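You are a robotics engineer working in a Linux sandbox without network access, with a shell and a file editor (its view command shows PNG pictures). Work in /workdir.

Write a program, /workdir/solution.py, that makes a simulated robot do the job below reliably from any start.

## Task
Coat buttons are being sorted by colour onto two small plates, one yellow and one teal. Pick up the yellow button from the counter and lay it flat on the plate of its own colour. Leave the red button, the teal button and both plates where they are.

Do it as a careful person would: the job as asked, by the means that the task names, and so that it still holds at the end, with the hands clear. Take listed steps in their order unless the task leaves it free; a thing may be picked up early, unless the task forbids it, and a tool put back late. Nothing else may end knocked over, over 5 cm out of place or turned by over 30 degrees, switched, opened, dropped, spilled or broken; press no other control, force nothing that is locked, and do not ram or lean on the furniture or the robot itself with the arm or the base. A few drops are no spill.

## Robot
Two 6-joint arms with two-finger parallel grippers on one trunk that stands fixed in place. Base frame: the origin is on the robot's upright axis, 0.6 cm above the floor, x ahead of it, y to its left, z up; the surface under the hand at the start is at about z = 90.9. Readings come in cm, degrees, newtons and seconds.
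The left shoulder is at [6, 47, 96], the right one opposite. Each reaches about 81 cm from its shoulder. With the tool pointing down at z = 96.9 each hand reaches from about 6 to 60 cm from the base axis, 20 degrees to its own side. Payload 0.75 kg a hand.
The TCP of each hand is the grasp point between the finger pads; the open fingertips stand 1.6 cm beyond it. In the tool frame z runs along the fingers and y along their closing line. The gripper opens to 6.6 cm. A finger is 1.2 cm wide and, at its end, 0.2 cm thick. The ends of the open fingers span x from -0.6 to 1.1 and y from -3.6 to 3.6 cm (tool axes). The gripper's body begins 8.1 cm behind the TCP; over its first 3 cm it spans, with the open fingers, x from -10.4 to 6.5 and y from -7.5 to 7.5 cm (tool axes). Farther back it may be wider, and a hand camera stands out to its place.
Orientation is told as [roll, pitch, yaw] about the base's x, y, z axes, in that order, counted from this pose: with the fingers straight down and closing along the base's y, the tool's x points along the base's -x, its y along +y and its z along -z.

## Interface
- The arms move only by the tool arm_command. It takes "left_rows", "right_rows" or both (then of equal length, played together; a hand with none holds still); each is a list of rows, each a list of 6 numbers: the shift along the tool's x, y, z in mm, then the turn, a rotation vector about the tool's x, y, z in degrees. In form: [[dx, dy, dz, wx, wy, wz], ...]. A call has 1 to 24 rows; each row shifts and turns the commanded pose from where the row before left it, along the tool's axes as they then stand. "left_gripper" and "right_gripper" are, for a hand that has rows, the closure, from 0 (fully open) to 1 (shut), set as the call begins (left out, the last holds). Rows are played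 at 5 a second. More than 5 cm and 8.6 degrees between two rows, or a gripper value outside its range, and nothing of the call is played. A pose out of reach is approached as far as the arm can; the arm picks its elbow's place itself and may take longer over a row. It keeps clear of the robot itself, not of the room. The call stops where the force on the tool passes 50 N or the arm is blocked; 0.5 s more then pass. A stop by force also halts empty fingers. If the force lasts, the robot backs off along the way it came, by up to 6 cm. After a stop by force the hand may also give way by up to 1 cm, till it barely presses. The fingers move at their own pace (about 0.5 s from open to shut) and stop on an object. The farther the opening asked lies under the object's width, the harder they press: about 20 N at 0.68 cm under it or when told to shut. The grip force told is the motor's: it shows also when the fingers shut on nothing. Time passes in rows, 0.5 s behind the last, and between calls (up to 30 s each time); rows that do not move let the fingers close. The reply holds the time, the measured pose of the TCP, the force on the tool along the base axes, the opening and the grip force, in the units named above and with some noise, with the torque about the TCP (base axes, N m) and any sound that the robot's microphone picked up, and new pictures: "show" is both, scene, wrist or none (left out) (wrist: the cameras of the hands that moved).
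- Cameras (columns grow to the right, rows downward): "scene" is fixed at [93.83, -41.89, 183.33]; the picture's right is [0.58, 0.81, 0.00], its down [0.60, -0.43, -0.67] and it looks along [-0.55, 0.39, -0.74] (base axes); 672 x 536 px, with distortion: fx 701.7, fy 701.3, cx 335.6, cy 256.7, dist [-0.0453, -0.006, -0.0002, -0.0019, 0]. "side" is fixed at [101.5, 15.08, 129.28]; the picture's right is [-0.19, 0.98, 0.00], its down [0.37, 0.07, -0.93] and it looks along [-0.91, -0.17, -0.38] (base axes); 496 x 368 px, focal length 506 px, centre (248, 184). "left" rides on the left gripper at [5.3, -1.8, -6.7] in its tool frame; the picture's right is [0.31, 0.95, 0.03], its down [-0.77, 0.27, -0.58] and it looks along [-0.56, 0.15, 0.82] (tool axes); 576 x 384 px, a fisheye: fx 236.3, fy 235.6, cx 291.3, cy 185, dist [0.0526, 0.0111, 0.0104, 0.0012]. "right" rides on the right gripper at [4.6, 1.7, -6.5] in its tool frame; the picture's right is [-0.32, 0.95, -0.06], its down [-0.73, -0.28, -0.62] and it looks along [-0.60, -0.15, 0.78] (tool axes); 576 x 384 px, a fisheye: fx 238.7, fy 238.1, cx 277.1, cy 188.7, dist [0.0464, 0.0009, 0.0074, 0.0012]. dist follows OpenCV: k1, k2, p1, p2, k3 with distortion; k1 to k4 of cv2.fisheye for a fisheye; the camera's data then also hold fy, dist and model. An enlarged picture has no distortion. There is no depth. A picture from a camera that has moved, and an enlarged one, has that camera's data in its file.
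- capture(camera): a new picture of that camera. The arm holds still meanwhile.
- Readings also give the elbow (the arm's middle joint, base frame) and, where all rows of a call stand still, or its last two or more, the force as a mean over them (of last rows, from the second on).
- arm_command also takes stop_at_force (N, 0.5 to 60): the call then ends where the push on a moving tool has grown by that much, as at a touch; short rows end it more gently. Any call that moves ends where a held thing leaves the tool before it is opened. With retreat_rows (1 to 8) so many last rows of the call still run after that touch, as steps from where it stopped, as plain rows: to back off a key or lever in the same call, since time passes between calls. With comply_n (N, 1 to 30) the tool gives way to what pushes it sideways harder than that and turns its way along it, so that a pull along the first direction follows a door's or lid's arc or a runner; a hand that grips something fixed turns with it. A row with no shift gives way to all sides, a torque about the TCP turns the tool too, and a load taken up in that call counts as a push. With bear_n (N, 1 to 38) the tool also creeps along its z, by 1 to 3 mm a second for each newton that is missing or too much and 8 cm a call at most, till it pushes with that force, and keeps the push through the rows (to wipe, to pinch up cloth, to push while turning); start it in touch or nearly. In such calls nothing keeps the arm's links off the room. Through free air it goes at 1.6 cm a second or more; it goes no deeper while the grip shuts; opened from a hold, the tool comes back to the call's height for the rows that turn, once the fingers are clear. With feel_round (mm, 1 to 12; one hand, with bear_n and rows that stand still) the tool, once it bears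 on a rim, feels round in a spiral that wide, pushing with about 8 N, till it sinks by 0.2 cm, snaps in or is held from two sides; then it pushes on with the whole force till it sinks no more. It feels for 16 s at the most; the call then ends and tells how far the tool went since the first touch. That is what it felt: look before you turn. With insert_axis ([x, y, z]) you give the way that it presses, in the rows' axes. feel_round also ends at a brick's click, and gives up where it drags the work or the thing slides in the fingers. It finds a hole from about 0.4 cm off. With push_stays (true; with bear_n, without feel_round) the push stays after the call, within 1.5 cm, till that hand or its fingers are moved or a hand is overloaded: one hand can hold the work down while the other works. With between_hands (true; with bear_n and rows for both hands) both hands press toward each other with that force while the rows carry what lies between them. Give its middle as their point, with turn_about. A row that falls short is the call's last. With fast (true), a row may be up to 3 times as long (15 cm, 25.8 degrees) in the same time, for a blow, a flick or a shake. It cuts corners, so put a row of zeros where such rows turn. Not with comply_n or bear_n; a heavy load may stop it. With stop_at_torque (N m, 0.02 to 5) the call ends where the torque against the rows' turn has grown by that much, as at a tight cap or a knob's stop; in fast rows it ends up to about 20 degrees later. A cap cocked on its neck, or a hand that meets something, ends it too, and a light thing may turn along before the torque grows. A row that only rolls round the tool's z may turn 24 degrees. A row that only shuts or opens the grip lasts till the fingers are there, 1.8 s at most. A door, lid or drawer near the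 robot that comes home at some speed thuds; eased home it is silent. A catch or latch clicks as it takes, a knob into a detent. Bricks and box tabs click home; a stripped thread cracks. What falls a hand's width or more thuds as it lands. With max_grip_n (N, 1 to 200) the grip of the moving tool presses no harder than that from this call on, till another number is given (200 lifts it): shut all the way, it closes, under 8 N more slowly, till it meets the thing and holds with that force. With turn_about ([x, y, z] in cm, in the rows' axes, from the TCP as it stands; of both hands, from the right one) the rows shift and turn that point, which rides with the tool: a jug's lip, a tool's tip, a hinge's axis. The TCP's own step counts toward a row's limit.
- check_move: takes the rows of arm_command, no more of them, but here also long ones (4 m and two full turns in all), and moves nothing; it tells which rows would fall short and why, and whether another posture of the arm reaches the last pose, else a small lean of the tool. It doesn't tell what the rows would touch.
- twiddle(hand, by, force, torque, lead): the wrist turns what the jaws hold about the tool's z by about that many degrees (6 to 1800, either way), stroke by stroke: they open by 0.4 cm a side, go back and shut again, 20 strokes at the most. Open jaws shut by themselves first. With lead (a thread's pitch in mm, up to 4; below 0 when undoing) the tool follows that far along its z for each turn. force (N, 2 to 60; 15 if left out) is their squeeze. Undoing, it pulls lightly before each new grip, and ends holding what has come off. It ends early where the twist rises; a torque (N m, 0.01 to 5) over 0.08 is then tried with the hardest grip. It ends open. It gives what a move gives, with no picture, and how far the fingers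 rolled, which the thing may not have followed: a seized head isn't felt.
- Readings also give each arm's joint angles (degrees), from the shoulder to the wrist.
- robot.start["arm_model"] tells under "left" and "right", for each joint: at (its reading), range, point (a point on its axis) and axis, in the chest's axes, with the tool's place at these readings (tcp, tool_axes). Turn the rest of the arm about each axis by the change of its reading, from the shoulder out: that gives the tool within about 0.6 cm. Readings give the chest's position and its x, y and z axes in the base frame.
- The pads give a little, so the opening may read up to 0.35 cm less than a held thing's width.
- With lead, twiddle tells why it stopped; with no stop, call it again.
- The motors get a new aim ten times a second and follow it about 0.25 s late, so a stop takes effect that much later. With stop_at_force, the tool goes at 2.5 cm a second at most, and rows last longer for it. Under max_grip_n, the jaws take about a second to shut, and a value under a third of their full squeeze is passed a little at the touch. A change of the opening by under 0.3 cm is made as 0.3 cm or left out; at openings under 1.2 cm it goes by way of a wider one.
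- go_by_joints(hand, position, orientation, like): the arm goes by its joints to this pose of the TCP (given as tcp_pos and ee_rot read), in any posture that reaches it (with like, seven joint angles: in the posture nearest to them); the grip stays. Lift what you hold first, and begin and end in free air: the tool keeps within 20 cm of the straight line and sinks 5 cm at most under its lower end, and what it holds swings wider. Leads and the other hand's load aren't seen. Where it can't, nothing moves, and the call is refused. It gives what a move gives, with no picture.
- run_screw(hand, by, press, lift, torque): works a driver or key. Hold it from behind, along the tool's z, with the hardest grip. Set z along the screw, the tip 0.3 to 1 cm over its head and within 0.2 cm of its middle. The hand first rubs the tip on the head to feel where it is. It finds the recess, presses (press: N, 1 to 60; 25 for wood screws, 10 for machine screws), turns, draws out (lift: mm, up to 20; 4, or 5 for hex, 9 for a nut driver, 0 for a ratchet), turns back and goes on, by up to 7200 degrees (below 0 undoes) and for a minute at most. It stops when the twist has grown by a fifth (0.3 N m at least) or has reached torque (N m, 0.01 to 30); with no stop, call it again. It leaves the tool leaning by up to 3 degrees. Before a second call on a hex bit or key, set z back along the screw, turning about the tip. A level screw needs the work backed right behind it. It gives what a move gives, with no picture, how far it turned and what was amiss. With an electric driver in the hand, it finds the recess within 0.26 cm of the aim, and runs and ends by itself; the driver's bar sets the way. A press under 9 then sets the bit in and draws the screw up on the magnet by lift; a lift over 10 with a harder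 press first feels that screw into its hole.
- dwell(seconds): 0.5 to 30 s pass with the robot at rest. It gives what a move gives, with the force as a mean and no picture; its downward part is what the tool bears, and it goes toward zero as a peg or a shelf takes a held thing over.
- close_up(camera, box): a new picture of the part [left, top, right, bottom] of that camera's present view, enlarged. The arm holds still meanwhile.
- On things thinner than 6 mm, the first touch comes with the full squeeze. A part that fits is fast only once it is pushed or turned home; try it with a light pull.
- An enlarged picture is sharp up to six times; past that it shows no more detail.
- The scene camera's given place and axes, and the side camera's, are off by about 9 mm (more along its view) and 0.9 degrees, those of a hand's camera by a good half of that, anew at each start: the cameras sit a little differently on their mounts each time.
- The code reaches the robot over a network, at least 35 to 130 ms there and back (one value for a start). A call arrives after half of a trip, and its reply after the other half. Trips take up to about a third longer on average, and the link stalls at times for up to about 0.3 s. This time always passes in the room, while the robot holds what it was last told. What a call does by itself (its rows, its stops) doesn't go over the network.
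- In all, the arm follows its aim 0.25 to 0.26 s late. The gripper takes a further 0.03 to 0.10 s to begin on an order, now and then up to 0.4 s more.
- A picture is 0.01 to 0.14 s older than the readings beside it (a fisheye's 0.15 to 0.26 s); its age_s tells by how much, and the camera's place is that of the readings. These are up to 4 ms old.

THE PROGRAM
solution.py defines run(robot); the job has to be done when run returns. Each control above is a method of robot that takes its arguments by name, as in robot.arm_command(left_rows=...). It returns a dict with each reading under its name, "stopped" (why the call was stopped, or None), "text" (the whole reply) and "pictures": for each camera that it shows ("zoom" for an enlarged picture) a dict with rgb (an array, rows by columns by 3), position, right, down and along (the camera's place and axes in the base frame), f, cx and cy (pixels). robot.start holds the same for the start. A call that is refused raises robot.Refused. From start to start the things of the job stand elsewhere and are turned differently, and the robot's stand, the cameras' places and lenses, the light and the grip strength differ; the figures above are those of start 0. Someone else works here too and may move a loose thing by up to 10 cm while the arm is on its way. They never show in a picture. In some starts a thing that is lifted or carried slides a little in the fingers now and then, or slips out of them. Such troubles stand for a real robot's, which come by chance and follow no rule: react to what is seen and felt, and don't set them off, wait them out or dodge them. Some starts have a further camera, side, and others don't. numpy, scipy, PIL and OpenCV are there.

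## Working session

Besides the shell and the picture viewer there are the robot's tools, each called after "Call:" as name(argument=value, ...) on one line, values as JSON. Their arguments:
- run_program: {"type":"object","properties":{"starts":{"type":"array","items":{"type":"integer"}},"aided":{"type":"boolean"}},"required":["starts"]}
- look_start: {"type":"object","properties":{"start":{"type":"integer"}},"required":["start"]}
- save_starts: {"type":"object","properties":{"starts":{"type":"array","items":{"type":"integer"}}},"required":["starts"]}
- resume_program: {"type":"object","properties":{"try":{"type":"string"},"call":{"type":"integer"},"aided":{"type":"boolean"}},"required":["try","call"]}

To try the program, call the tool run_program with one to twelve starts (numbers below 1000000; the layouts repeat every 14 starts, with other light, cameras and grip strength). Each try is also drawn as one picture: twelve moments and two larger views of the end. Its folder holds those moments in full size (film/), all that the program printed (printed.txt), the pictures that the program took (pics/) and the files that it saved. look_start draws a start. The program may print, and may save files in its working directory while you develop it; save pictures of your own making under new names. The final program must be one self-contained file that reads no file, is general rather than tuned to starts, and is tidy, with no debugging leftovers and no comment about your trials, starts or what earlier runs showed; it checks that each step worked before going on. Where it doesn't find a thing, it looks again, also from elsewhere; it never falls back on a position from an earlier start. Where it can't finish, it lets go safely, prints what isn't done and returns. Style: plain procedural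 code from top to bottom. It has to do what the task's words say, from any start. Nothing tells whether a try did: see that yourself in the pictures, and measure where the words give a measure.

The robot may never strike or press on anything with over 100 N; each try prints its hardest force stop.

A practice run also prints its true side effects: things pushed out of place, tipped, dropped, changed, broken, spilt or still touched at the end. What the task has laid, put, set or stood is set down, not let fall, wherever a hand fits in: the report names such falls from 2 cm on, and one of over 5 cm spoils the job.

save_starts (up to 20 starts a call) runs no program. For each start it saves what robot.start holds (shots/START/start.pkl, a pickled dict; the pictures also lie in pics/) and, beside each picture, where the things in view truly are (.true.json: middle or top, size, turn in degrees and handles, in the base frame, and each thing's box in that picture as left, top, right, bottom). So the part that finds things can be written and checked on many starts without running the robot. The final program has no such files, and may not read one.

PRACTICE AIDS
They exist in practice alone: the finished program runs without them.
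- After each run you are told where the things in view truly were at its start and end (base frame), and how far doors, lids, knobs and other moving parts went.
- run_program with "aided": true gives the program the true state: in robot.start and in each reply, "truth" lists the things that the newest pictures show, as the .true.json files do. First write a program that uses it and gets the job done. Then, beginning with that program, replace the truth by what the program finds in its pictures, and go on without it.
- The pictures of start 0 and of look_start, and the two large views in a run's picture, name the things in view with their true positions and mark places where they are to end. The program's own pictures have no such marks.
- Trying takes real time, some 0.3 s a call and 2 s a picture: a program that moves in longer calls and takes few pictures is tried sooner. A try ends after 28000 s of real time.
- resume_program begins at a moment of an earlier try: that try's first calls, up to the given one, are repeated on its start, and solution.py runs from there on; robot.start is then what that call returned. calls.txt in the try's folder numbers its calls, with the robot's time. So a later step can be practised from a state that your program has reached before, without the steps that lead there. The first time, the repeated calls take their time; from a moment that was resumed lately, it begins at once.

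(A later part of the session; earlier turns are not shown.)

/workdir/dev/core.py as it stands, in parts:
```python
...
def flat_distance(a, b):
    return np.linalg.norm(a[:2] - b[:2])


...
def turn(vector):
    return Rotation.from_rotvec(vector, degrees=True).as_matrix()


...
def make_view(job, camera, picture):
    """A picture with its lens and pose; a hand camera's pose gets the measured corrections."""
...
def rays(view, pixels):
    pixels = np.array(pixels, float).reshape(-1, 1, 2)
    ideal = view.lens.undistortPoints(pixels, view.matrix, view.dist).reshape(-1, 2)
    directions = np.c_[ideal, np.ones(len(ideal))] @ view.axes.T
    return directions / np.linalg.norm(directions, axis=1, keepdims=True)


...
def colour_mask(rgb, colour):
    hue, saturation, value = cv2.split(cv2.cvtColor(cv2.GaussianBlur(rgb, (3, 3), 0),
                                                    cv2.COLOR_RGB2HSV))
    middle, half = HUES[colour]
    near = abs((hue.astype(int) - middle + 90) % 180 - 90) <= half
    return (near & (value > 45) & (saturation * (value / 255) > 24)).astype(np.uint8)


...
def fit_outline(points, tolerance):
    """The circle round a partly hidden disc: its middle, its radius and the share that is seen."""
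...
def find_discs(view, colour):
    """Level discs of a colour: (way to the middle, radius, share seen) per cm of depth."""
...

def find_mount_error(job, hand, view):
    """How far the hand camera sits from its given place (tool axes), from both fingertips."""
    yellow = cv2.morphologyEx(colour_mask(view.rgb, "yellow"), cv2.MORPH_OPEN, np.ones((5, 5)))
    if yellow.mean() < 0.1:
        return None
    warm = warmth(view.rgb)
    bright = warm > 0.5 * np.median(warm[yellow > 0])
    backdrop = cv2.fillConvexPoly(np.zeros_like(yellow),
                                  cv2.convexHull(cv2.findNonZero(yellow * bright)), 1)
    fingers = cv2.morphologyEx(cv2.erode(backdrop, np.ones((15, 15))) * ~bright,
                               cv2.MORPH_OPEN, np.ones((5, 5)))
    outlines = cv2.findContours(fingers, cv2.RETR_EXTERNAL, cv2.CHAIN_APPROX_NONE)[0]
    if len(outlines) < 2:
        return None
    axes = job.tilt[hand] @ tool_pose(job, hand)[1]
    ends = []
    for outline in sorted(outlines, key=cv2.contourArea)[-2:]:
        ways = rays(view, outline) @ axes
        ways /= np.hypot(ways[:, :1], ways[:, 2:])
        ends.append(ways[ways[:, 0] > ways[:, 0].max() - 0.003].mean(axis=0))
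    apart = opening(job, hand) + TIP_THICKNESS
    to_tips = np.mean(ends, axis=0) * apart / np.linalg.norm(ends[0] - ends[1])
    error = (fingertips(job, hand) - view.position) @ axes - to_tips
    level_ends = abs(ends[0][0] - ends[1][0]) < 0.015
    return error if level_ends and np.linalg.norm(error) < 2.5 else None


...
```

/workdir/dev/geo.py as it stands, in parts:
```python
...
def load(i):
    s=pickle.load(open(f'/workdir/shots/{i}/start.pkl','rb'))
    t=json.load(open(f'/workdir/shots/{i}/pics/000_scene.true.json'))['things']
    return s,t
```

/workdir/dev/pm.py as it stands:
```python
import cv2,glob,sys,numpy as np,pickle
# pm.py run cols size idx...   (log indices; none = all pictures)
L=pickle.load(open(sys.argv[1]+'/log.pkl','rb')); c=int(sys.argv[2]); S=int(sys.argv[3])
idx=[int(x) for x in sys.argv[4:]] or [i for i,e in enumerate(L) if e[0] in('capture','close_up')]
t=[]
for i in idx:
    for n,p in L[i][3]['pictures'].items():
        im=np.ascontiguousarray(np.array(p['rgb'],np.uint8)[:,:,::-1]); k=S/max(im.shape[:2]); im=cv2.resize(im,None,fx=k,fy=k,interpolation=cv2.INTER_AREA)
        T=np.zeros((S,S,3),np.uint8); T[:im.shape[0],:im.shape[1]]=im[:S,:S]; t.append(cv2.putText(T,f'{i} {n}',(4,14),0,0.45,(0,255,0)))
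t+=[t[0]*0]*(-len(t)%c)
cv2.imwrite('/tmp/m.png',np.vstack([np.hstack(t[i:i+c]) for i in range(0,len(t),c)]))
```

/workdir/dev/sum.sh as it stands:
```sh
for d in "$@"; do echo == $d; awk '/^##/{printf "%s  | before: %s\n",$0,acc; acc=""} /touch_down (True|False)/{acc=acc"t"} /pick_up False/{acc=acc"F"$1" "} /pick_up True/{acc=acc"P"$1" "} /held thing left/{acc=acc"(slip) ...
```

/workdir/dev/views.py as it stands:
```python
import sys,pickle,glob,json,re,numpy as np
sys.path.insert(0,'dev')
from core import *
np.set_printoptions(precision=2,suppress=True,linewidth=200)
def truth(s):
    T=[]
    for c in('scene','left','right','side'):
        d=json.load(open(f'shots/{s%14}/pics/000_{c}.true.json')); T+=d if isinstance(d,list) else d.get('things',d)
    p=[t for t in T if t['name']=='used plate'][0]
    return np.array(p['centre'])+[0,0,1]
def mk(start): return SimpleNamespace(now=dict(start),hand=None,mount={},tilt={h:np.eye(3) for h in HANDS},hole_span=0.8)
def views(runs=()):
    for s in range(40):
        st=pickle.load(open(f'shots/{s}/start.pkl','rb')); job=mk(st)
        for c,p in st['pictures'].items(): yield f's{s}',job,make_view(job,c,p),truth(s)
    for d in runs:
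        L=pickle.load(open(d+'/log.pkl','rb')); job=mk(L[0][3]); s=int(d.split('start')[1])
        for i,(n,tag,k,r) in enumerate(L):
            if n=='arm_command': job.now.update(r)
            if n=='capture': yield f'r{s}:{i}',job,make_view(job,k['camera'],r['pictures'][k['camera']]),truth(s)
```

Call:
run_program(starts=[56,57,58,59,60,61,62,63,64,65,66,67])

```text
start 56: the program ran to its end; ended at 65 s after 61 calls; force stops 0; side effects: none; picture: runs/013_start56/film.png
truly, at the start (base frame, cm): coat button middle [33.1, 7.6, 91.1], turned 29.0 degrees; used plate middle [47.1, 3.1, 91.9], turned 3.0 degrees; coat button middle [40.6, -9.0, 91.1], turned 95.0 degrees; small plate middle [51.4, 27.1, 91.9], turned 95.0 degrees; coat button middle [51.4, 27.1, 91.6], turned 95.0 degrees; dishwasher program dial middle [27.4, 12.1, 79.6], turned to 0.0 degrees (shut 0.0, open 240.0); slow cooker dial middle [30.1, 45.2, 96.9], turned to 0.0 degrees (shut 0.0, open 150.0); slow cooker lid middle [43.7, 51.5, 111.5], turned -65.0 degrees; slow cooker middle [43.6, 51.5, 100.2], turned -65.0 degrees
truly, at the end (base frame, cm): coat button middle [47.3, 2.8, 91.6], turned 35.0 degrees; used plate middle [47.1, 3.1, 91.9], turned 3.0 degrees; coat button middle [40.6, -9.0, 91.1], turned 95.0 degrees; small plate middle [51.4, 27.1, 91.9], turned 95.0 degrees; coat button middle [51.4, 27.1, 91.6], turned 95.0 degrees; dishwasher program dial middle [27.4, 12.1, 79.6], turned to 0.0 degrees (shut 0.0, open 240.0); slow cooker lid middle [43.7, 51.5, 111.5], turned -65.0 degrees; slow cooker middle [43.6, 51.5, 100.2], turned -65.0 degrees
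truly, parts that move: dishwasher program dial turns from 0 (shut) to 240 (open) degrees: 0 at the start, 0 to 0 on the way, 0 at the end; slow cooker dial turns from 0 (shut) to 150 (open) degrees: 0 at the start, 0 to 0 on the way, 0 at the end
The yellow button lies flat on the yellow plate.

start 57: the program ran to its end; ended at 70 s after 62 calls; force stops 0; side effects: none; picture: runs/013_start57/film.png
truly, at the start (base frame, cm): coat button middle [32.7, 14.3, 92.6], turned 50.0 degrees; used plate middle [50.5, 7.4, 93.4], turned -87.0 degrees; coat button middle [40.6, -6.3, 92.6], turned 88.0 degrees; slow cooker dial middle [36.9, 48.7, 98.4], turned to 0.0 degrees (shut 0.0, open 150.0); dishwasher program dial middle [30.1, 16.3, 81.1], turned to 0.0 degrees (shut 0.0, open 240.0); small plate middle [55.8, 28.2, 93.4], turned 88.0 degrees; coat button middle [55.8, 28.2, 93.1], turned 88.0 degrees; slow cooker lid middle [51.2, 53.4, 113.0], turned -72.0 degrees; slow cooker middle [51.1, 53.4, 101.7], turned -72.0 degrees
truly, at the end (base frame, cm): coat button middle [50.6, 7.3, 93.1], turned 60.0 degrees; used plate middle [50.6, 7.3, 93.4], turned -87.0 degrees; small plate middle [55.8, 28.2, 93.4], turned 88.0 degrees; coat button middle [55.8, 28.2, 93.1], turned 88.0 degrees; coat button middle [40.6, -6.3, 92.6], turned 88.0 degrees; slow cooker dial middle [36.9, 48.7, 98.4], turned to 0.0 degrees (shut 0.0, open 150.0); slow cooker lid middle [51.2, 53.4, 113.0], turned -72.0 degrees; slow cooker middle [51.1, 53.4, 101.7], turned -72.0 degrees
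truly, parts that move: slow cooker dial turns from 0 (shut) to 150 (open) degrees: 0 at the start, 0 to 0 on the way, 0 at the end; dishwasher program dial turns from 0 (shut) to 240 (open) degrees: 0 at the start, 0 to 0 on the way, 0 at the end
The yellow button lies flat on the yellow plate.

start 58: the program ran to its end; ended at 97 s after 86 calls; force stops 0; side effects: none; picture: runs/013_start58/film.png
truly, at the start (base frame, cm): coat button middle [38.8, 0.9, 91.1], turned -142.0 degrees; used plate middle [52.4, 11.3, 91.9], turned 116.0 degrees; coat button middle [42.7, -3.3, 91.1], turned 95.0 degrees; dishwasher program dial middle [29.5, 17.8, 79.7], turned to 0.0 degrees (shut 0.0, open 240.0); small plate middle [53.4, 32.9, 91.9], turned 95.0 degrees; coat button middle [53.4, 32.9, 91.6], turned 95.0 degrees; slow cooker dial middle [32.0, 50.8, 96.9], turned to 0.0 degrees (shut 0.0, open 150.0); slow cooker lid middle [45.5, 57.3, 111.5], turned -65.0 degrees; slow cooker middle [45.5, 57.2, 100.2], turned -65.0 degrees
truly, at the end (base frame, cm): coat button middle [52.2, 11.6, 91.6], turned -125.0 degrees; used plate middle [52.5, 11.6, 91.9], turned 116.0 degrees; small plate middle [53.4, 32.9, 91.9], turned 95.0 degrees; coat button middle [53.4, 32.9, 91.6], turned 95.0 degrees; coat button middle [42.7, -3.3, 91.1], turned 95.0 degrees; dishwasher program dial middle [29.5, 17.8, 79.7], turned to 0.0 degrees (shut 0.0, open 240.0); slow cooker lid middle [45.5, 57.3, 111.5], turned -65.0 degrees; slow cooker middle [45.5, 57.2, 100.2], turned -65.0 degrees
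truly, parts that move: dishwasher program dial turns from 0 (shut) to 240 (open) degrees: 0 at the start, 0 to 0 on the way, 0 at the end; slow cooker dial turns from 0 (shut) to 150 (open) degrees: 0 at the start, 0 to 0 on the way, 0 at the end
The yellow button lies flat on the yellow plate.

start 59: the program ran to its end; ended at 82 s after 76 calls; force stops 0; side effects: none; picture: runs/013_start59/film.png
truly, at the start (base frame, cm): coat button middle [34.0, 19.8, 91.3], turned -165.0 degrees; used plate middle [50.4, 5.1, 92.1], turned 87.0 degrees; coat button middle [39.6, -5.8, 91.3], turned 87.0 degrees; slow cooker dial middle [36.7, 49.3, 97.0], turned to 0.0 degrees (shut 0.0, open 150.0); small plate middle [55.3, 28.5, 92.1], turned 87.0 degrees; coat button middle [55.3, 28.5, 91.8], turned 87.0 degrees; slow cooker lid middle [51.1, 53.7, 111.7], turned -73.0 degrees; slow cooker middle [51.0, 53.7, 100.4], turned -73.0 degrees
truly, at the end (base frame, cm): coat button middle [50.9, 5.0, 91.8], turned -172.0 degrees; used plate middle [50.7, 5.3, 92.1], turned 87.0 degrees; coat button middle [39.6, -5.8, 91.3], turned 87.0 degrees; small plate middle [55.3, 28.5, 92.1], turned 87.0 degrees; coat button middle [55.3, 28.5, 91.8], turned 87.0 degrees; slow cooker dial middle [36.7, 49.3, 97.0], turned to 0.0 degrees (shut 0.0, open 150.0); slow cooker lid middle [51.1, 53.7, 111.7], turned -73.0 degrees; slow cooker middle [51.0, 53.7, 100.4], turned -73.0 degrees
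truly, parts that move: slow cooker dial turns from 0 (shut) to 150 (open) degrees: 0 at the start, 0 to 0 on the way, 0 at the end; cutlery cupboard top drawer slides from 0 (shut) to 392 (open) mm: 0 at the start, 0 to 0 on the way, 0 at the end; dishwasher program dial turns from 0 (shut) to 240 (open) degrees: 0 at the start, 0 to 0 on the way, 0 at the end
The yellow button lies flat on the yellow plate.

start 60: the program ran to its end; ended at 65 s after 58 calls; force stops 0; side effects: none; picture: runs/013_start60/film.png
truly, at the start (base frame, cm): coat button middle [33.3, 9.4, 91.2], turned 31.0 degrees; used plate middle [48.1, 8.6, 92.0], turned -98.0 degrees; coat button middle [42.3, -4.9, 91.2], turned 91.0 degrees; slow cooker dial middle [35.5, 49.8, 97.0], turned to 0.0 degrees (shut 0.0, open 150.0); dishwasher program dial middle [30.6, 17.0, 79.7], turned to 0.0 degrees (shut 0.0, open 240.0); small plate middle [55.6, 30.4, 92.0], turned 91.0 degrees; coat button middle [55.6, 30.4, 91.7], turned 91.0 degrees; slow cooker lid middle [49.5, 55.3, 111.6], turned -69.0 degrees; slow cooker middle [49.4, 55.2, 100.3], turned -69.0 degrees
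truly, at the end (base frame, cm): coat button middle [48.3, 8.7, 91.7], turned 42.0 degrees; used plate middle [48.5, 8.8, 92.0], turned -99.0 degrees; coat button middle [42.3, -4.9, 91.2], turned 91.0 degrees; small plate middle [55.6, 30.4, 92.0], turned 91.0 degrees; coat button middle [55.6, 30.4, 91.7], turned 91.0 degrees; dishwasher program dial middle [30.6, 17.0, 79.7], turned to 0.0 degrees (shut 0.0, open 240.0); slow cooker dial middle [35.5, 49.8, 97.0], turned to 0.0 degrees (shut 0.0, open 150.0); slow cooker lid middle [49.5, 55.3, 111.6], turned -69.0 degrees; slow cooker middle [49.4, 55.2, 100.3], turned -69.0 degrees
truly, parts that move: slow cooker dial turns from 0 (shut) to 150 (open) degrees: 0 at the start, 0 to 0 on the way, 0 at the end; dishwasher program dial turns from 0 (shut) to 240 (open) degrees: 0 at the start, 0 to 0 on the way, 0 at the end
The yellow button lies flat on the yellow plate.

start 61: the program ran to its end; ended at 65 s after 61 calls; force stops 0; side effects: none; picture: runs/013_start61/film.png
truly, at the start (base frame, cm): coat button middle [33.4, -1.0, 90.8], turned -104.0 degrees; used plate middle [45.0, 11.3, 91.6], turned -94.0 degrees; coat button middle [38.4, -4.0, 90.8], turned 87.0 degrees; small plate middle [54.1, 30.3, 91.6], turned 87.0 degrees; coat button middle [54.1, 30.3, 91.3], turned 87.0 degrees; slow cooker dial middle [35.5, 51.1, 96.6], turned to 0.0 degrees (shut 0.0, open 150.0); slow cooker lid middle [49.8, 55.6, 111.2], turned -73.0 degrees; slow cooker middle [49.8, 55.5, 99.9], turned -73.0 degrees
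truly, at the end (base frame, cm): coat button middle [44.8, 11.4, 91.3], turned -86.0 degrees; used plate middle [45.0, 11.3, 91.6], turned -94.0 degrees; small plate middle [54.1, 30.3, 91.6], turned 87.0 degrees; coat button middle [54.1, 30.3, 91.3], turned 87.0 degrees; coat button middle [38.4, -4.0, 90.8], turned 87.0 degrees; slow cooker lid middle [49.8, 55.6, 111.2], turned -73.0 degrees; slow cooker middle [49.8, 55.5, 99.9], turned -73.0 degrees; faucet spout middle [66.5, -49.2, 111.2], turned to 0.0 degrees (shut -20.0, open 95.0)
truly, parts that move: slow cooker dial turns from 0 (shut) to 150 (open) degrees: 0 at the start, 0 to 0 on the way, 0 at the end; faucet spout turns from -20 (shut) to 95 (open) degrees: 0 at the start, 0 to 0 on the way, 0 at the end
The yellow button lies flat on the yellow plate.

start 62: the program ran to its end; ended at 91 s after 87 calls; force stops 0; side effects: none; picture: runs/013_start62/film.png
truly, at the start (base frame, cm): coat button middle [38.7, -2.7, 92.4], turned 149.0 degrees; used plate middle [50.4, 1.8, 93.2], turned -86.0 degrees; coat button middle [41.7, -9.2, 92.4], turned 91.0 degrees; dishwasher program dial middle [30.1, 12.8, 80.9], turned to 0.0 degrees (shut 0.0, open 240.0); small plate middle [55.1, 26.0, 93.2], turned 91.0 degrees; coat button middle [55.1, 26.0, 92.9], turned 91.0 degrees; slow cooker dial middle [35.2, 45.6, 98.2], turned to 0.0 degrees (shut 0.0, open 150.0); slow cooker lid middle [49.2, 50.9, 112.8], turned -69.0 degrees
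truly, at the end (base frame, cm): coat button middle [49.9, 2.1, 92.9], turned 157.0 degrees; used plate middle [50.4, 1.8, 93.2], turned -86.0 degrees; coat button middle [41.7, -9.2, 92.4], turned 91.0 degrees; small plate middle [55.1, 26.0, 93.2], turned 91.0 degrees; coat button middle [55.1, 26.0, 92.9], turned 91.0 degrees; slow cooker dial middle [35.2, 45.6, 98.2], turned to 0.0 degrees (shut 0.0, open 150.0); slow cooker lid middle [49.2, 50.9, 112.8], turned -69.0 degrees; slow cooker middle [49.1, 50.9, 101.5], turned -69.0 degrees
truly, parts that move: dishwasher program dial turns from 0 (shut) to 240 (open) degrees: 0 at the start, 0 to 0 on the way, 0 at the end; slow cooker dial turns from 0 (shut) to 150 (open) degrees: 0 at the start, 0 to 0 on the way, 0 at the end
The yellow button lies flat on the yellow plate.

start 63: the program ran to its end; ended at 92 s after 86 calls; force stops 0; side effects: none; picture: runs/013_start63/film.png
truly, at the start (base frame, cm): coat button middle [34.5, 12.6, 92.7], turned 38.0 degrees; used plate middle [50.2, 12.4, 93.5], turned 5.0 degrees; coat button middle [40.3, 3.2, 92.7], turned 96.0 degrees; dishwasher start button middle [30.7, -3.7, 80.6], slid to -0.0 (shut 0.0, open 0.2); small plate middle [50.4, 39.5, 93.5], turned 96.0 degrees; coat button middle [50.4, 39.5, 93.2], turned 96.0 degrees; slow cooker dial middle [28.7, 57.1, 98.4], turned to 0.0 degrees (shut 0.0, open 150.0)
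truly, at the end (base frame, cm): coat button middle [50.2, 12.5, 93.2], turned 53.0 degrees; used plate middle [50.4, 12.7, 93.5], turned 5.0 degrees; coat button middle [40.3, 3.2, 92.7], turned 96.0 degrees; small plate middle [50.4, 39.5, 93.5], turned 96.0 degrees; coat button middle [50.4, 39.5, 93.2], turned 96.0 degrees; dishwasher start button middle [30.7, -3.7, 80.6], slid to -0.0 (shut 0.0, open 0.2)
truly, parts that move: dishwasher start button slides from 0 (shut) to 2 (open) mm: -0 at the start, -0 to -0 on the way, -0 at the end; slow cooker dial turns from 0 (shut) to 150 (open) degrees: 0 at the start, 0 to 0 on the way, 0 at the end
The yellow button lies flat on the yellow plate.

start 64: the program ran to its end; ended at 67 s after 59 calls; force stops 0; side effects: none; picture: runs/013_start64/film.png
truly, at the start (base frame, cm): coat button middle [35.4, 16.1, 91.5], turned 9.0 degrees; used plate middle [48.9, 10.1, 92.3], turned 93.0 degrees; coat button middle [39.8, -5.5, 91.5], turned 93.0 degrees; small plate middle [51.7, 30.3, 92.3], turned 93.0 degrees; coat button middle [51.7, 30.3, 92.0], turned 93.0 degrees; slow cooker dial middle [30.9, 48.9, 97.3], turned to 0.0 degrees (shut 0.0, open 150.0); dishwasher start button middle [29.8, -11.9, 79.5], slid to -0.0 (shut 0.0, open 0.2); slow cooker lid middle [44.7, 54.9, 111.9], turned -67.0 degrees; dishwasher power button middle [27.8, 22.0, 79.5], slid to -0.0 (shut 0.0, open 0.2); dishwasher program dial middle [27.2, 16.0, 80.1], turned to 0.0 degrees (shut 0.0, open 240.0); slow cooker middle [44.6, 54.9, 100.6], turned -67.0 degrees
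truly, at the end (base frame, cm): coat button middle [50.1, 12.1, 92.0], turned 20.0 degrees; used plate middle [48.9, 10.1, 92.3], turned 93.0 degrees; small plate middle [51.7, 30.3, 92.3], turned 93.0 degrees; coat button middle [51.7, 30.3, 92.0], turned 93.0 degrees; coat button middle [39.8, -5.5, 91.5], turned 93.0 degrees; dishwasher program dial middle [27.2, 16.0, 80.1], turned to 0.0 degrees (shut 0.0, open 240.0); dishwasher power button middle [27.8, 22.0, 79.5], slid to -0.0 (shut 0.0, open 0.2); slow cooker dial middle [30.9, 48.9, 97.3], turned to 0.0 degrees (shut 0.0, open 150.0); slow cooker lid middle [44.7, 54.9, 111.9], turned -67.0 degrees; slow cooker middle [44.6, 54.9, 100.6], turned -67.0 degrees; dishwasher start button middle [29.8, -11.9, 79.5], slid to -0.0 (shut 0.0, open 0.2)
truly, parts that move: slow cooker dial turns from 0 (shut) to 150 (open) degrees: 0 at the start, 0 to 0 on the way, 0 at the end; dishwasher start button slides from 0 (shut) to 2 (open) mm: -0 at the start, -0 to -0 on the way, -0 at the end; dishwasher power button slides from 0 (shut) to 2 (open) mm: -0 at the start, -0 to -0 on the way, -0 at the end; dishwasher program dial turns from 0 (shut) to 240 (open) degrees: 0 at the start, 0 to 0 on the way, 0 at the end
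The yellow button lies flat on the yellow plate.

start 65: the program ran to its end; ended at 82 s after 78 calls; force stops 0; side effects: none; picture: runs/013_start65/film.png
truly, at the start (base frame, cm): coat button middle [36.0, 10.1, 92.6], turned -38.0 degrees; used plate middle [49.3, -5.5, 93.4], turned -1.0 degrees; coat button middle [37.9, -13.3, 92.6], turned 87.0 degrees; dishwasher program dial middle [27.7, 9.4, 81.1], turned to 0.0 degrees (shut 0.0, open 240.0); slow cooker dial middle [34.8, 41.7, 98.4], turned to 0.0 degrees (shut 0.0, open 150.0); small plate middle [53.5, 21.0, 93.4], turned 87.0 degrees; coat button middle [53.5, 21.0, 93.1], turned 87.0 degrees; slow cooker lid middle [49.1, 46.2, 113.0], turned -73.0 degrees; slow cooker middle [49.1, 46.2, 101.7], turned -73.0 degrees
truly, at the end (base frame, cm): coat button middle [48.8, -3.9, 93.1], turned -68.0 degrees; used plate middle [49.3, -5.5, 93.4], turned 0.0 degrees; coat button middle [37.9, -13.3, 92.6], turned 87.0 degrees; small plate middle [53.5, 21.0, 93.4], turned 87.0 degrees; coat button middle [53.5, 21.0, 93.1], turned 87.0 degrees; slow cooker dial middle [34.8, 41.7, 98.4], turned to 0.0 degrees (shut 0.0, open 150.0); slow cooker lid middle [49.1, 46.2, 113.0], turned -73.0 degrees; slow cooker middle [49.1, 46.2, 101.7], turned -73.0 degrees
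truly, parts that move: dishwasher program dial turns from 0 (shut) to 240 (open) degrees: 0 at the start, 0 to 0 on the way, 0 at the end; slow cooker dial turns from 0 (shut) to 150 (open) degrees: 0 at the start, 0 to 0 on the way, 0 at the end
The yellow button lies flat on the yellow plate.

start 66: the program ran to its end; ended at 60 s after 60 calls; force stops 0; side effects: none; picture: runs/013_start66/film.png
truly, at the start (base frame, cm): coat button middle [36.8, 15.8, 91.4], turned -130.0 degrees; used plate middle [50.0, 10.1, 92.2], turned -176.0 degrees; coat button middle [43.4, -1.0, 91.4], turned 90.0 degrees; small plate middle [57.7, 33.9, 92.2], turned 90.0 degrees; coat button middle [57.7, 33.9, 91.9], turned 90.0 degrees; slow cooker dial middle [38.2, 53.9, 97.1], turned to 0.0 degrees (shut 0.0, open 150.0); slow cooker lid middle [52.3, 58.9, 111.8], turned -70.0 degrees; slow cooker middle [52.3, 58.9, 100.5], turned -70.0 degrees; dishwasher program dial middle [32.4, 21.2, 79.9], turned to 0.0 degrees (shut 0.0, open 240.0)
truly, at the end (base frame, cm): coat button middle [50.8, 12.3, 91.9], turned -122.0 degrees; used plate middle [50.0, 10.1, 92.2], turned -176.0 degrees; coat button middle [43.4, -1.0, 91.4], turned 90.0 degrees; small plate middle [57.7, 33.9, 92.2], turned 90.0 degrees; coat button middle [57.7, 33.9, 91.9], turned 90.0 degrees; slow cooker dial middle [38.2, 53.9, 97.1], turned to 0.0 degrees (shut 0.0, open 150.0); slow cooker lid middle [52.3, 58.9, 111.8], turned -70.0 degrees; slow cooker middle [52.3, 58.9, 100.5], turned -70.0 degrees
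truly, parts that move: slow cooker dial turns from 0 (shut) to 150 (open) degrees: 0 at the start, 0 to 0 on the way, 0 at the end; dishwasher program dial turns from 0 (shut) to 240 (open) degrees: 0 at the start, 0 to 0 on the way, 0 at the end
The yellow button lies flat on the yellow plate.

start 67: the program ran to its end; ended at 92 s after 84 calls; force stops 0; side effects: none; picture: runs/013_start67/film.png
truly, at the start (base frame, cm): coat button middle [36.8, 8.6, 90.8], turned 152.0 degrees; used plate middle [50.9, 6.9, 91.6], turned 93.0 degrees; coat button middle [42.2, -8.2, 90.8], turned 97.0 degrees; small plate middle [51.9, 28.2, 91.6], turned 97.0 degrees; slow cooker dial middle [30.1, 45.5, 96.6], turned to 0.0 degrees (shut 0.0, open 150.0); coat button middle [51.9, 28.2, 91.3], turned 97.0 degrees; dishwasher program dial middle [28.4, 12.4, 79.3], turned to 0.0 degrees (shut 0.0, open 240.0); slow cooker lid middle [43.5, 52.3, 111.2], turned -63.0 degrees; slow cooker middle [43.4, 52.3, 99.9], turned -63.0 degrees
truly, at the end (base frame, cm): coat button middle [50.8, 6.9, 91.3], turned 63.0 degrees; used plate middle [50.9, 6.9, 91.6], turned 93.0 degrees; small plate middle [51.9, 28.2, 91.6], turned 97.0 degrees; coat button middle [51.9, 28.2, 91.3], turned 97.0 degrees; coat button middle [42.2, -8.2, 90.8], turned 97.0 degrees; dishwasher program dial middle [28.4, 12.4, 79.3], turned to 0.0 degrees (shut 0.0, open 240.0); slow cooker dial middle [30.1, 45.5, 96.6], turned to 0.0 degrees (shut 0.0, open 150.0); slow cooker lid middle [43.5, 52.3, 111.2], turned -63.0 degrees; slow cooker middle [43.4, 52.3, 99.9], turned -63.0 degrees
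truly, parts that move: slow cooker dial turns from 0 (shut) to 150 (open) degrees: 0 at the start, 0 to 0 on the way, 0 at the end; dishwasher program dial turns from 0 (shut) to 240 (open) degrees: 0 at the start, 0 to 0 on the way, 0 at the end
The yellow button lies flat on the yellow plate.
```

```bash
cd /workdir && bash dev/sum.sh runs/013_*; sed -n '/pick_up True/,$p' runs/013_start64/log.txt | cut -c1-200; sed -n '/pick_up True/,$p' runs/013_start66/log.txt | cut -c1-200
```

```text
== runs/013_start56
tP37 t
== runs/013_start57
tP35 t
== runs/013_start58
ttP65 t
== runs/013_start59
mF22 tP48 t
== runs/013_start60
tP34 t
== runs/013_start61
tP37 t
== runs/013_start62
tmmF39 tP65 t
== runs/013_start63
tttP62 t
== runs/013_start64
tP36 t
== runs/013_start65
mF21 tP51 t
== runs/013_start66
mF22 tP44 (slip)
== runs/013_start67
tP33 (slip)tP62 t
 36 pick_up True 
 37 update_plate True left [49.67 12.48 93.49]
   . 38 travel      l t42 [39.1  15.47 94.75] [-4.3, -5.5, -43.7] Fz -4.5 w 2.2 33.2  
   . 39 travel      l t44 [44.38 14.12 94.68] [-4.4, -5.0, -40.9] Fz -1.2 w 2.2 33.4  
   . 40 travel      l t47 [49.44 12.66 94.76] [-4.4, -5.4, -37.9] Fz -7.2 w 2.2 33.2  
 41 update_plate False left [49.67 12.48 93.49]
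 42 update_plate True scene [49.67 12.48 93.49]
   . 43 touch_down  l t49 [49.33 12.73 92.72] [-4.4, -3.1, -37.9] Fz -1.8 w 2.2 32.8  
   . 44 touch_down  l t50 [49.36 12.71 92.48] [-4.4, -2.9, -37.9] Fz -0.4 w 2.2 32.8  
   . 45 touch_down  l t52 [49.34 12.74 92.14] [-4.4, -2.7, -37.8] Fz 4.9 w 2.2 32.7  
   . 46 touch_down  l t53 [49.3  12.74 92.02] [-4.4, -2.6, -37.8] Fz 4.8 w 2.2 32.7  
   . 47 touch_down  l t54 [49.31 12.74 92.01] [-4.7, -2.5, -37.7] Fz 0.9 w 2.2 32.7  
   . 48 touch_down  l t56 [49.31 12.74 92.01] [-4.7, -2.5, -37.7] Fz 4.6 w 2.2 33.5  
   . 49 touch_down  l t57 [49.29 12.75 92.06] [-4.7, -2.4, -37.7] Fz 0.6 w 2.2 32.5  
 49 touch_down True expected 91.99 got 92.06
 49 lay_down None 
   . 50 set_opening l t59 [49.28 12.75 92.06] [-4.7, -2.4, -37.7] Fz -0.5 w 3.0 0.2  
   . 51 let_go      l t61 [49.2  12.86 95.88] [-4.6, -5.9, -37.8] Fz 2.5 w 3.0 0.1  
 52 update_plate True left [48.59 10.2  93.49]
 53 spot_button [49.71 12.35 92.49] left
 53 choose_hand None left
   . 54 travel      l t62 [48.54 13.38 98.88] [0.0, -4.1, -38.3] Fz 5.0 w 3.0 0.1  
   . 55 set_opening l t64 [48.54 13.36 98.74] [0.1, -4.0, -38.3] Fz -2.3 w 3.6 0.1  
 57 measure_button True btn [49.7  12.38 92.36] miss [ 0.81 -0.71 -6.78] tilt [ 2.99 -3.18 -0.  ] span 0.823 slope 0.5 r 2.4 roll 4.4
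 58 update_plate True left [48.45 10.31 93.49]
 58 lies_in_well True 
   . 59 travel      l t67 [ 40.8   16.95 105.57] [0.0, -3.1, -40.7] Fz 8.0 w 3.6 0.2  
 44 pick_up True 
 45 update_plate False left [50.39 11.85 92.99]
 46 update_plate True scene [50.39 11.85 92.99]
   . 47 travel      l t44 [38.77 19.8  94.36] [-1.4, -6.3, -39.9] Fz -3.6 w 2.09 32.4  
   . 48 travel      l t46 [42.66 17.21 94.49] [-1.4, -5.7, -39.5] Fz -5.2 w 2.09 32.9  
   . 49 travel      l t48 [46.37 14.64 94.29] [-1.2, -5.9, -38.6] Fz -6.0 w 2.09 33.1  
   . 50 travel      l t51 [49.96 12.12 94.34] [-1.1, -5.4, -38.5] Fz -4.2 w 0.0 26.5 stopped in row 9 (left hand): the held thing left the tool; the commanded pose is now the measured one 
 50 lay_down None 
   . 51 set_opening l t52 [49.93 12.09 94.34] [-1.2, -5.4, -38.5] Fz -4.1 w 2.99 0.1  
   . 52 let_go      l t54 [49.77 12.18 95.49] [-1.2, -6.1, -38.5] Fz -8.0 w 2.99 0.1  
 53 update_plate True left [49.77  9.98 93.14]
 54 spot_button [50.47 12.19 92.14] left
 54 choose_hand None left
   . 55 travel      l t56 [49.47 13.   98.4 ] [0.0, -6.7, -38.4] Fz -8.8 w 2.99 0.0  
   . 56 set_opening l t57 [49.49 12.99 98.83] [0.0, -6.9, -38.2] Fz -10.7 w 3.61 0.0  
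 58 measure_button True btn [50.6  12.15 92.11] miss [ 0.75 -0.56 -7.12] tilt [1.54 0.06 0.  ] span 0.783 slope 0.9 r 2.3 roll 1.2
 59 update_plate True left [49.93  9.93 93.14]
 59 lies_in_well True 
   . 60 travel      l t60 [ 42.12  16.36 104.76] [0.0, -2.8, -39.9] Fz 7.7 w 3.61 0.0  
```

```bash
cd /workdir && cat > dev/t7.py <<'E'
import sys,re,glob; sys.path.insert(0,'dev')
from views import *
for d in sys.argv[1:]:
    s=int(d.split('start')[1]); T=truth(s); o=[]
    for l in open(d+'/log.txt'):
        m=re.match(r'\s*(\d+) (update_plate|survey) (\w+) (\w*) ?\[(.*)\]',l)
        if m and m[3]!='False' and m[4] not in('scene','side'):
            p=np.array(m[5].split(),float); o.append('%s:%.1f'%(m[1],flat_distance(p,T)))
        if 'pick_up True' in l: o.append('P')
        if 'lay_down' in l: o.append('L')
    print(s,' '.join(o))
E
python3 dev/t7.py runs/013_*; python3 dev/pm.py runs/013_start64 2 576 21 37 41 52; cp /tmp/m.png /tmp/m1.png; grep -n update_plate runs/013_start66/log.txt
```

```text
56 4:0.2 13:1.3 18:2.6 P 43:0.7 L 53:0.5 60:0.6
57 4:2.8 13:1.1 19:0.8 P 42:0.6 L 54:0.7 61:0.6
58 4:0.9 13:0.6 19:0.2 P 66:1.2 70:0.6 L 79:0.3 85:0.3
59 4:1.6 14:1.2 19:2.6 24:3.1 P 57:0.2 L 68:0.7 75:0.7
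60 4:1.0 13:0.4 18:0.6 P 40:0.3 L 51:0.2 57:0.2
61 4:0.7 13:1.8 19:1.1 P 38:0.5 42:0.6 L 54:0.6 60:0.6
62 4:0.2 13:0.1 18:2.1 41:1.7 47:1.8 P 71:0.7 L 80:0.4 86:0.6
63 4:0.1 13:0.8 18:2.8 P 63:2.2 67:0.8 L 79:0.9 85:1.0
64 4:0.4 13:0.8 18:2.2 P 37:2.5 L 52:0.3 58:0.5
65 4:1.1 13:0.7 18:1.8 23:1.2 P 52:0.2 L 77:0.9
66 4:0.5 14:0.4 19:1.5 24:1.5 30:1.8 P L 53:0.3 59:0.2
67 4:0.0 13:2.2 P L 39:0.6 45:0.5 P 67:0.4 L 77:0.4 83:0.5
2:  5 update_plate True scene [49.96  9.57 92.82]
12: 14 update_plate True left [49.83  9.75 92.82]
16: 19 update_plate True left [49.8  11.56 92.88]
23: 24 update_plate True left [49.8  11.56 92.88]
29: 30 update_plate True left [50.39 11.85 92.99]
46: 45 update_plate False left [50.39 11.85 92.99]
47: 46 update_plate True scene [50.39 11.85 92.99]
55: 53 update_plate True left [49.77  9.98 93.14]
61: 59 update_plate True left [49.93  9.93 93.14]
```

View /tmp/m1.png

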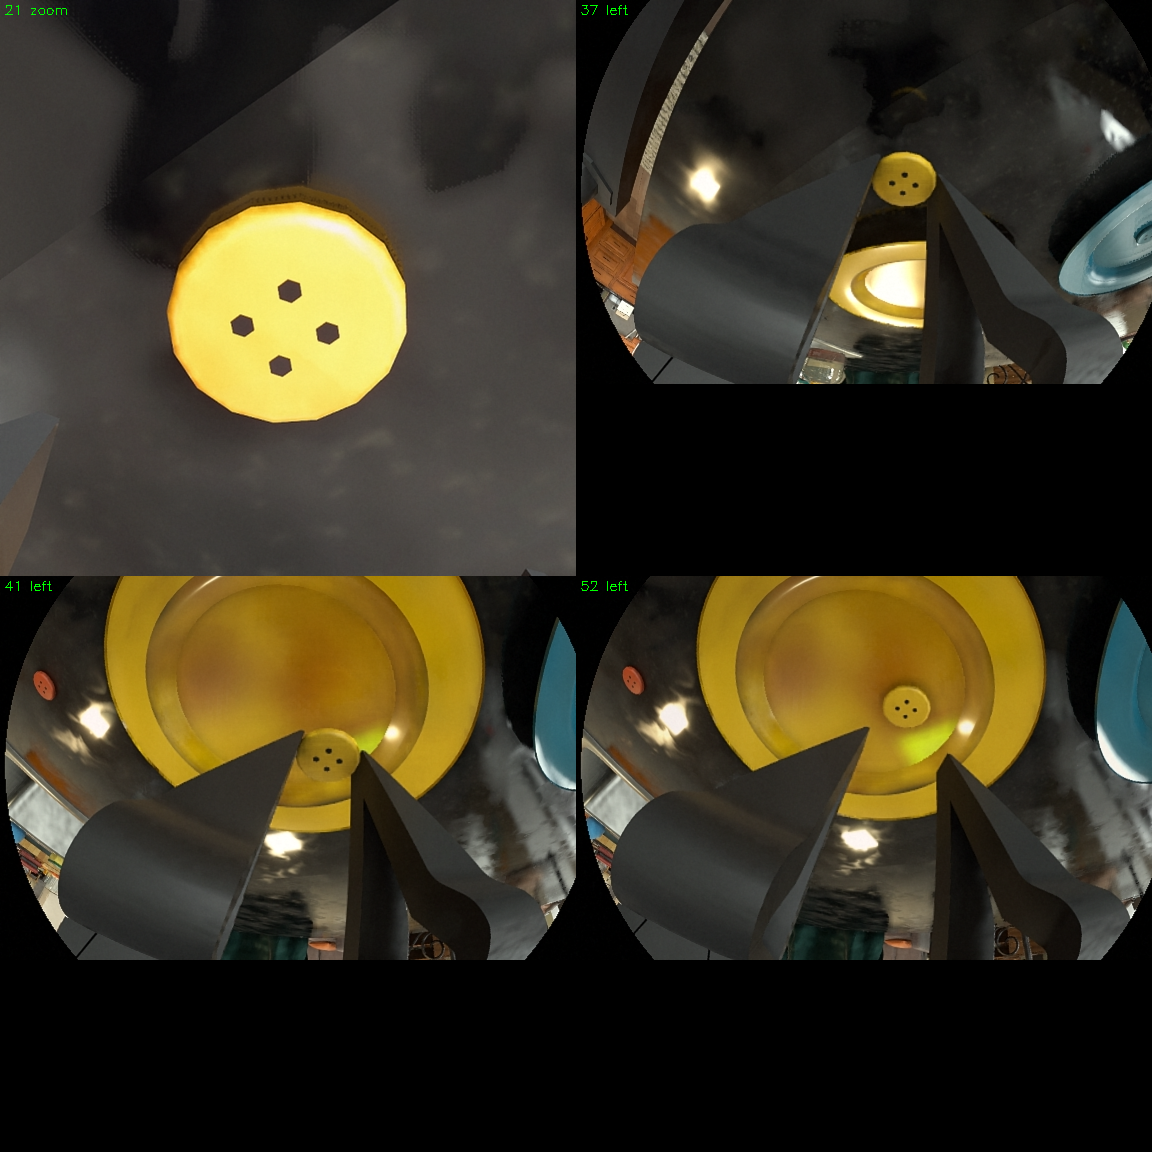

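```bash
cd /workdir && cat > dev/replay.py <<'E'
import sys,re,pickle; sys.path.insert(0,'dev')
from views import *
def arr(t): return np.array(t.split(),float)
def replay(d):
    """yields (i, tag, job, view, truth) for each capture with the job state as logged"""
    L=pickle.load(open(d+'/log.pkl','rb')); job=mk(L[0][3]); s=int(d.split('start')[1]); T=truth(s)
    ev={}
    for l in open(d+'/log.txt'):
        m=re.match(r'\s*(\d+) (\w+) (.*)',l)
        if m: ev.setdefault(int(m[1]),[]).append((m[2],m[3]))
    job.level=T[2]-2; job.plate=T
    for i,(n,tag,k,r) in enumerate(L):
        if n=='arm_command': job.now.update(r)
        if n=='capture':
            for f,x in ev.get(i,[]):
                if f=='update_plate' and x.startswith('True '+str(job.hand)): job.level=arr(re.search(r'\[(.*)\]',x)[1])[2]-2
            yield i,tag,job,make_view(job,k['camera'],r['pictures'][k['camera']]),T
        for f,x in ev.get(i,[]):
            if f=='choose_hand': job.hand=x.split()[1]
            if f=='find_mount_error' and '[' in x: job.mount[job.hand]=arr(re.search(r'\[(.*)\]',x)[1])
            if f=='measure_button' and x.startswith('True'):
                job.tilt[job.hand]=turn(arr(re.search(r'tilt \[(.*?)\]',x)[1]))
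                if 'slope 0.0' in x: job.level=arr(re.search(r'btn \[(.*?)\]',x)[1])[2]-0.4
            if f=='survey': job.plate=arr(re.search(r'\[(.*)\]',x)[1]); job.level=job.plate[2]-2
E
cat > dev/t8.py <<'E'
from replay import *
for d in sys.argv[1:]:
    for i,tag,job,v,T in replay(d):
        if v.camera!=job.hand or 'measure_button' in tag: continue
        depth=v.position[2]-job.level-2; o=[]
        for way,r,sh in find_discs(v,'yellow'):
            if r*depth>3: o.append('r%.1f sh%.2f err%s | by size err%s'%(r*depth,sh,(v.position+way*depth-T)[:2],(v.position+way*8.8/r-T)))
        print(d[-2:],i,tag.split('/')[-1][:10].ljust(10),'dist %4.1f depth %4.1f'%(flat_distance(v.position,T),depth),*o)
E
cd /workdir && PYTHONPATH=dev python3 dev/t8.py runs/013_start{56,59,62,63,64,65,66,67}
```

```text
Traceback (most recent call last):
  File "/workdir/dev/t8.py", line 1, in <module>
    from replay import *
  File "/workdir/dev/replay.py", line 2, in <module>
    from views import *
  File "/workdir/dev/views.py", line 3, in <module>
    from core import *
  File "/workdir/dev/core.py", line 8, in <module>
    import cv2
ModuleNotFoundError: No module named 'cv2'
```

```bash
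cd /workdir && python3 dev/t8.py runs/013_start{56,59,62,63,64,65,66,67}
```

```text
56 12 calibrate  dist 12.1 depth 15.1 r8.6 sh0.68 err[-1.1  0.7] | by size err[-0.95  0.58 -0.02]
56 18 inspect_bu dist 21.6 depth 12.2 r8.2 sh0.58 err[-2.02  1.55] | by size err[-0.65  0.92 -0.35]
56 38 look_for_p dist 20.6 depth  8.9
56 43 look_for_p dist  8.0 depth  8.8 r8.5 sh0.58 err[-0.44  0.47] | by size err[-0.18  0.33 -0.3 ]
56 53 search_but dist  6.5 depth  9.8 r8.5 sh0.65 err[-0.38  0.32] | by size err[-0.19  0.21 -0.31] r3.2 sh0.48 err[ 25.3  -24.84] | by size err[ 80.75 -74.82 -17.41]
56 60 inspect_bu dist  7.4 depth 11.5 r8.5 sh0.77 err[-0.45  0.36] | by size err[-0.22  0.24 -0.38]
59 13 calibrate  dist 12.4 depth 15.1 r8.0 sh0.72 err[-1.11 -0.38] | by size err[-0.22 -1.06 -1.1 ] r4.5 sh0.44 err[  3.12 -77.37] | by size err[  16.01 -157.37  -14.05]
59 19 inspect_bu dist 26.5 depth 13.6 r9.4 sh0.58 err[-1.83 -1.86] | by size err[-3.07 -0.67  1.11]
59 24 search_but dist 28.8 depth 11.2 r10.0 sh0.52 err[-1.8 -2.5] | by size err[-4.35  0.08  1.61]
59 30 inspect_bu dist 34.7 depth 13.8
59 49 look_for_p dist 34.9 depth 10.1 r4.9 sh0.35 err[50.43 -3.69] | by size err[110.92 -26.81  -8.13]
59 57 look_for_p dist  8.4 depth  8.5 r8.6 sh0.62 err[0.05 0.18] | by size err[ 0.29  0.13 -0.2 ]
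59 68 search_but dist  7.6 depth  9.5 r8.5 sh0.66 err[0.1  0.67] | by size err[ 0.34  0.53 -0.33]
59 75 inspect_bu dist  8.8 depth 12.4 r8.5 sh0.77 err[-0.05  0.71] | by size err[ 0.24  0.55 -0.45]
62 12 calibrate  dist 14.4 depth 14.4 r9.0 sh0.77 err[-0.09 -0.06] | by size err[-0.39  0.18  0.75]
62 18 inspect_bu dist 16.8 depth 10.8 r8.0 sh0.83 err[-2.04  0.67] | by size err[-0.46  0.7  -1.05]
62 41 search_but dist 19.2 depth  9.2 r8.3 sh0.64 err[-1.68  0.23] | by size err[-0.65  0.42 -0.47]
62 47 inspect_bu dist 21.7 depth 12.2 r8.4 sh0.34 err[-1.4   1.21] | by size err[-0.4   0.89 -0.33]
62 66 look_for_p dist 21.0 depth  8.2
62 71 look_for_p dist  9.0 depth  6.9 r8.3 sh0.68 err[-0.57  0.38] | by size err[-0.17  0.12 -0.39]
62 80 search_but dist  8.6 depth  7.6 r8.6 sh0.84 err[-0.33  0.14] | by size err[-0.17  0.03 -0.18]
62 86 inspect_bu dist  9.7 depth 10.2 r8.5 sh0.85 err[-0.51  0.29] | by size err[-0.21  0.09 -0.41]
63 12 calibrate  dist 10.6 depth 15.0 r9.9 sh0.51 err[-0.22 -0.82] | by size err[-1.15 -0.12  0.24]
63 18 inspect_bu dist 21.6 depth 10.4 r8.4 sh0.35 err[-2.22  1.78] | by size err[-1.21  1.64  0.02] r4.6 sh0.35 err[46.03 22.4 ] | by size err[106.89  38.69  -8.88]
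63 63 look_for_p dist 21.4 depth  8.7 r8.6 sh0.33 err[-1.45  1.62] | by size err[-1.1   1.56  0.08] r4.6 sh0.33 err[24.42  9.6 ] | by size err[64.94 13.5  -7.57]
63 67 look_for_p dist  8.1 depth  8.5 r8.5 sh0.63 err[-0.43  0.62] | by size err[-0.22  0.48 -0.06]
63 79 search_but dist  7.2 depth  9.2 r8.5 sh0.62 err[-0.23  0.91] | by size err[-0.    0.79 -0.12] r4.8 sh0.37 err[37.08 27.86] | by size err[72.42 47.45 -7.35]
63 85 inspect_bu dist  8.1 depth 12.6 r8.4 sh0.86 err[-0.31  0.99] | by size err[ 0.01  0.85 -0.34]
64 12 calibrate  dist 10.4 depth 14.8 r8.9 sh0.83 err[-0.58 -0.59] | by size err[-0.66 -0.53  0.36] r6.9 sh0.30 err[30.43 25.1 ] | by size err[41.32 30.59 -3.87]
64 18 inspect_bu dist 21.9 depth 11.9 r8.4 sh0.59 err[-1.7   1.46] | by size err[-0.93  1.15  0.06] r4.3 sh0.37 err[ 21.  -43.2] | by size err[ 63.03 -96.45 -11.58]
64 37 look_for_p dist 21.5 depth  8.1 r10.4 sh0.39 err[0.77 2.39] | by size err[-2.29  3.42  1.42]
64 41 look_for_p dist  6.3 depth  8.2
64 52 search_but dist  6.7 depth  9.3 r8.5 sh0.66 err[-0.31  0.1 ] | by size err[-0.16 -0.05 -0.12]
64 58 inspect_bu dist  7.3 depth 12.2 r8.5 sh0.70 err[-0.45  0.21] | by size err[-0.24  0.04 -0.31] r3.8 sh0.42 err[59.45 35.23] | by size err[145.54  75.8  -15.91]
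65 12 calibrate  dist 16.5 depth 13.1 r9.0 sh0.59 err[0.2 0.7] | by size err[-0.11  0.97  0.54]
65 18 inspect_bu dist 27.1 depth 12.6 r8.2 sh0.71 err[-0.7   1.61] | by size err[ 0.46  0.36 -0.55]
65 23 search_but dist 26.4 depth  9.6 r8.6 sh0.66 err[-0.79  0.88] | by size err[-0.33  0.39  0.03] r6.7 sh0.35 err[ 55.72 -17.51] | by size err[ 78.43 -28.8   -2.66]
65 31 inspect_bu dist 22.3 depth 12.7 r4.6 sh0.32 err[ 51.84 -15.53] | by size err[107.15 -48.46 -11.41]
65 52 look_for_p dist 18.1 depth  7.9 r8.7 sh0.40 err[ 0.07 -0.18] | by size err[ 0.14 -0.29  0.17]
65 56 look_for_p dist  9.2 depth  6.4
65 70 search_but dist  9.3 depth  6.9
65 77 inspect_bu dist 10.0 depth  9.8 r8.3 sh0.80 err[-0.88 -0.34] | by size err[-0.46 -0.79 -0.39]
66 13 calibrate  dist 10.4 depth 14.8 r8.8 sh0.71 err[-0.17 -0.35] | by size err[-0.14 -0.37 -0.43]
66 19 inspect_bu dist 20.3 depth 13.3 r8.8 sh0.56 err[-0.2   1.46] | by size err[-0.17  1.45 -0.34]
66 24 search_but dist 20.1 depth 10.7 r8.8 sh0.54 err[-0.2   1.46] | by size err[-0.16  1.44 -0.35]
66 30 inspect_bu dist 25.1 depth 13.2 r8.8 sh0.81 err[0.38 1.75] | by size err[ 0.29  1.81 -0.15]
66 45 look_for_p dist 24.0 depth  9.4
66 53 search_but dist  6.1 depth 10.4 r8.5 sh0.64 err[-0.22 -0.11] | by size err[-0.06 -0.26 -0.43]
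66 59 inspect_bu dist  7.0 depth 13.5 r8.6 sh0.67 err[-0.06 -0.17] | by size err[ 0.07 -0.29 -0.41] r7.9 sh0.31 err[72.33 10.18] | by size err[80.92 10.8  -1.56] r6.3 sh0.31 err[63.79 17.11] | by size err[91.23 22.08 -5.44]
67 12 calibrate  dist 13.2 depth 14.8 r7.9 sh0.71 err[-1.58  1.53] | by size err[-0.56  0.8  -0.4 ]
67 18 inspect_bu dist 20.7 depth 13.9
67 34 look_for_p dist 19.2 depth  8.7 r5.3 sh0.34 err[  8.14 -32.3 ] | by size err[ 25.24 -57.03  -5.7 ]
67 39 search_but dist 15.4 depth  9.8 r8.6 sh0.59 err[-0.59  0.26] | by size err[-0.23  0.12 -0.32]
67 45 inspect_bu dist 15.9 depth 13.4 r8.6 sh0.56 err[-0.41  0.35] | by size err[-0.04  0.27 -0.42]
67 63 look_for_p dist 16.4 depth  9.1
67 67 look_for_p dist  6.9 depth  8.2 r8.4 sh0.56 err[-0.19  0.37] | by size err[ 0.08  0.2  -0.43]
67 77 search_but dist  6.8 depth  8.8 r8.4 sh0.58 err[-0.16  0.38] | by size err[ 0.09  0.21 -0.45]
67 83 inspect_bu dist  7.7 depth 12.1 r8.5 sh0.77 err[-0.26  0.41] | by size err[-0.03  0.23 -0.53] r4.2 sh0.39 err[42.54 28.62] | by size err[ 95.91  54.71 -13.33]
```

```bash
cd /workdir && cat > dev/t9.py <<'E'
from replay import *
t=[]
for d,I in (('runs/013_start64',(41,)),('runs/013_start65',(56,70)),('runs/013_start67',(18,))):
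    for i,tag,job,v,T in replay(d):
        if i not in I: continue
        m=colour_mask(v.rgb,'yellow')
        o=max(cv2.findContours(m,cv2.RETR_EXTERNAL,cv2.CHAIN_APPROX_NONE)[0],key=cv2.contourArea)
        D=rays(v,o); P=D[:,:2]/-D[:,2:]; a=cv2.contourArea(o); depth=v.position[2]-job.level-2
        mid,r,sh=fit_outline(P,0.03+1.5/np.sqrt(a))
        print(d,i,D[:,2].max(),r*depth,sh,len(o))
        im=v.rgb[:,:,::-1].copy(); cv2.drawContours(im,[o],0,(255,0,255),1)
        pl=np.zeros((384,384,3),np.uint8)
        for p in (v.position[:2]+P*depth-T[:2])*15+192: cv2.circle(pl,tuple(p.astype(int)),1,(255,255,255))
        if mid is not None: cv2.circle(pl,tuple(((v.position[:2]+mid*depth-T[:2])*15+192).astype(int)),int(r*depth*15),(0,255,0))
        t.append(np.hstack([im,pl]))
cv2.imwrite('/tmp/m.png',cv2.resize(np.vstack(t),None,fx=.8,fy=.8,interpolation=cv2.INTER_AREA))
E
python3 dev/t9.py
```

```text
runs/013_start64 41 -0.35916694766454504 15.034203727647643 0.17533328092866843 1488
runs/013_start65 56 -0.3441247924927985 14.42998244774873 0.23817481747334032 1130
runs/013_start65 70 -0.37432487317503443 16.659917826530986 0.20686255927622932 1090
runs/013_start67 18 -0.44985880193332844 8.638180136045243 0.27294898741449897 274
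```

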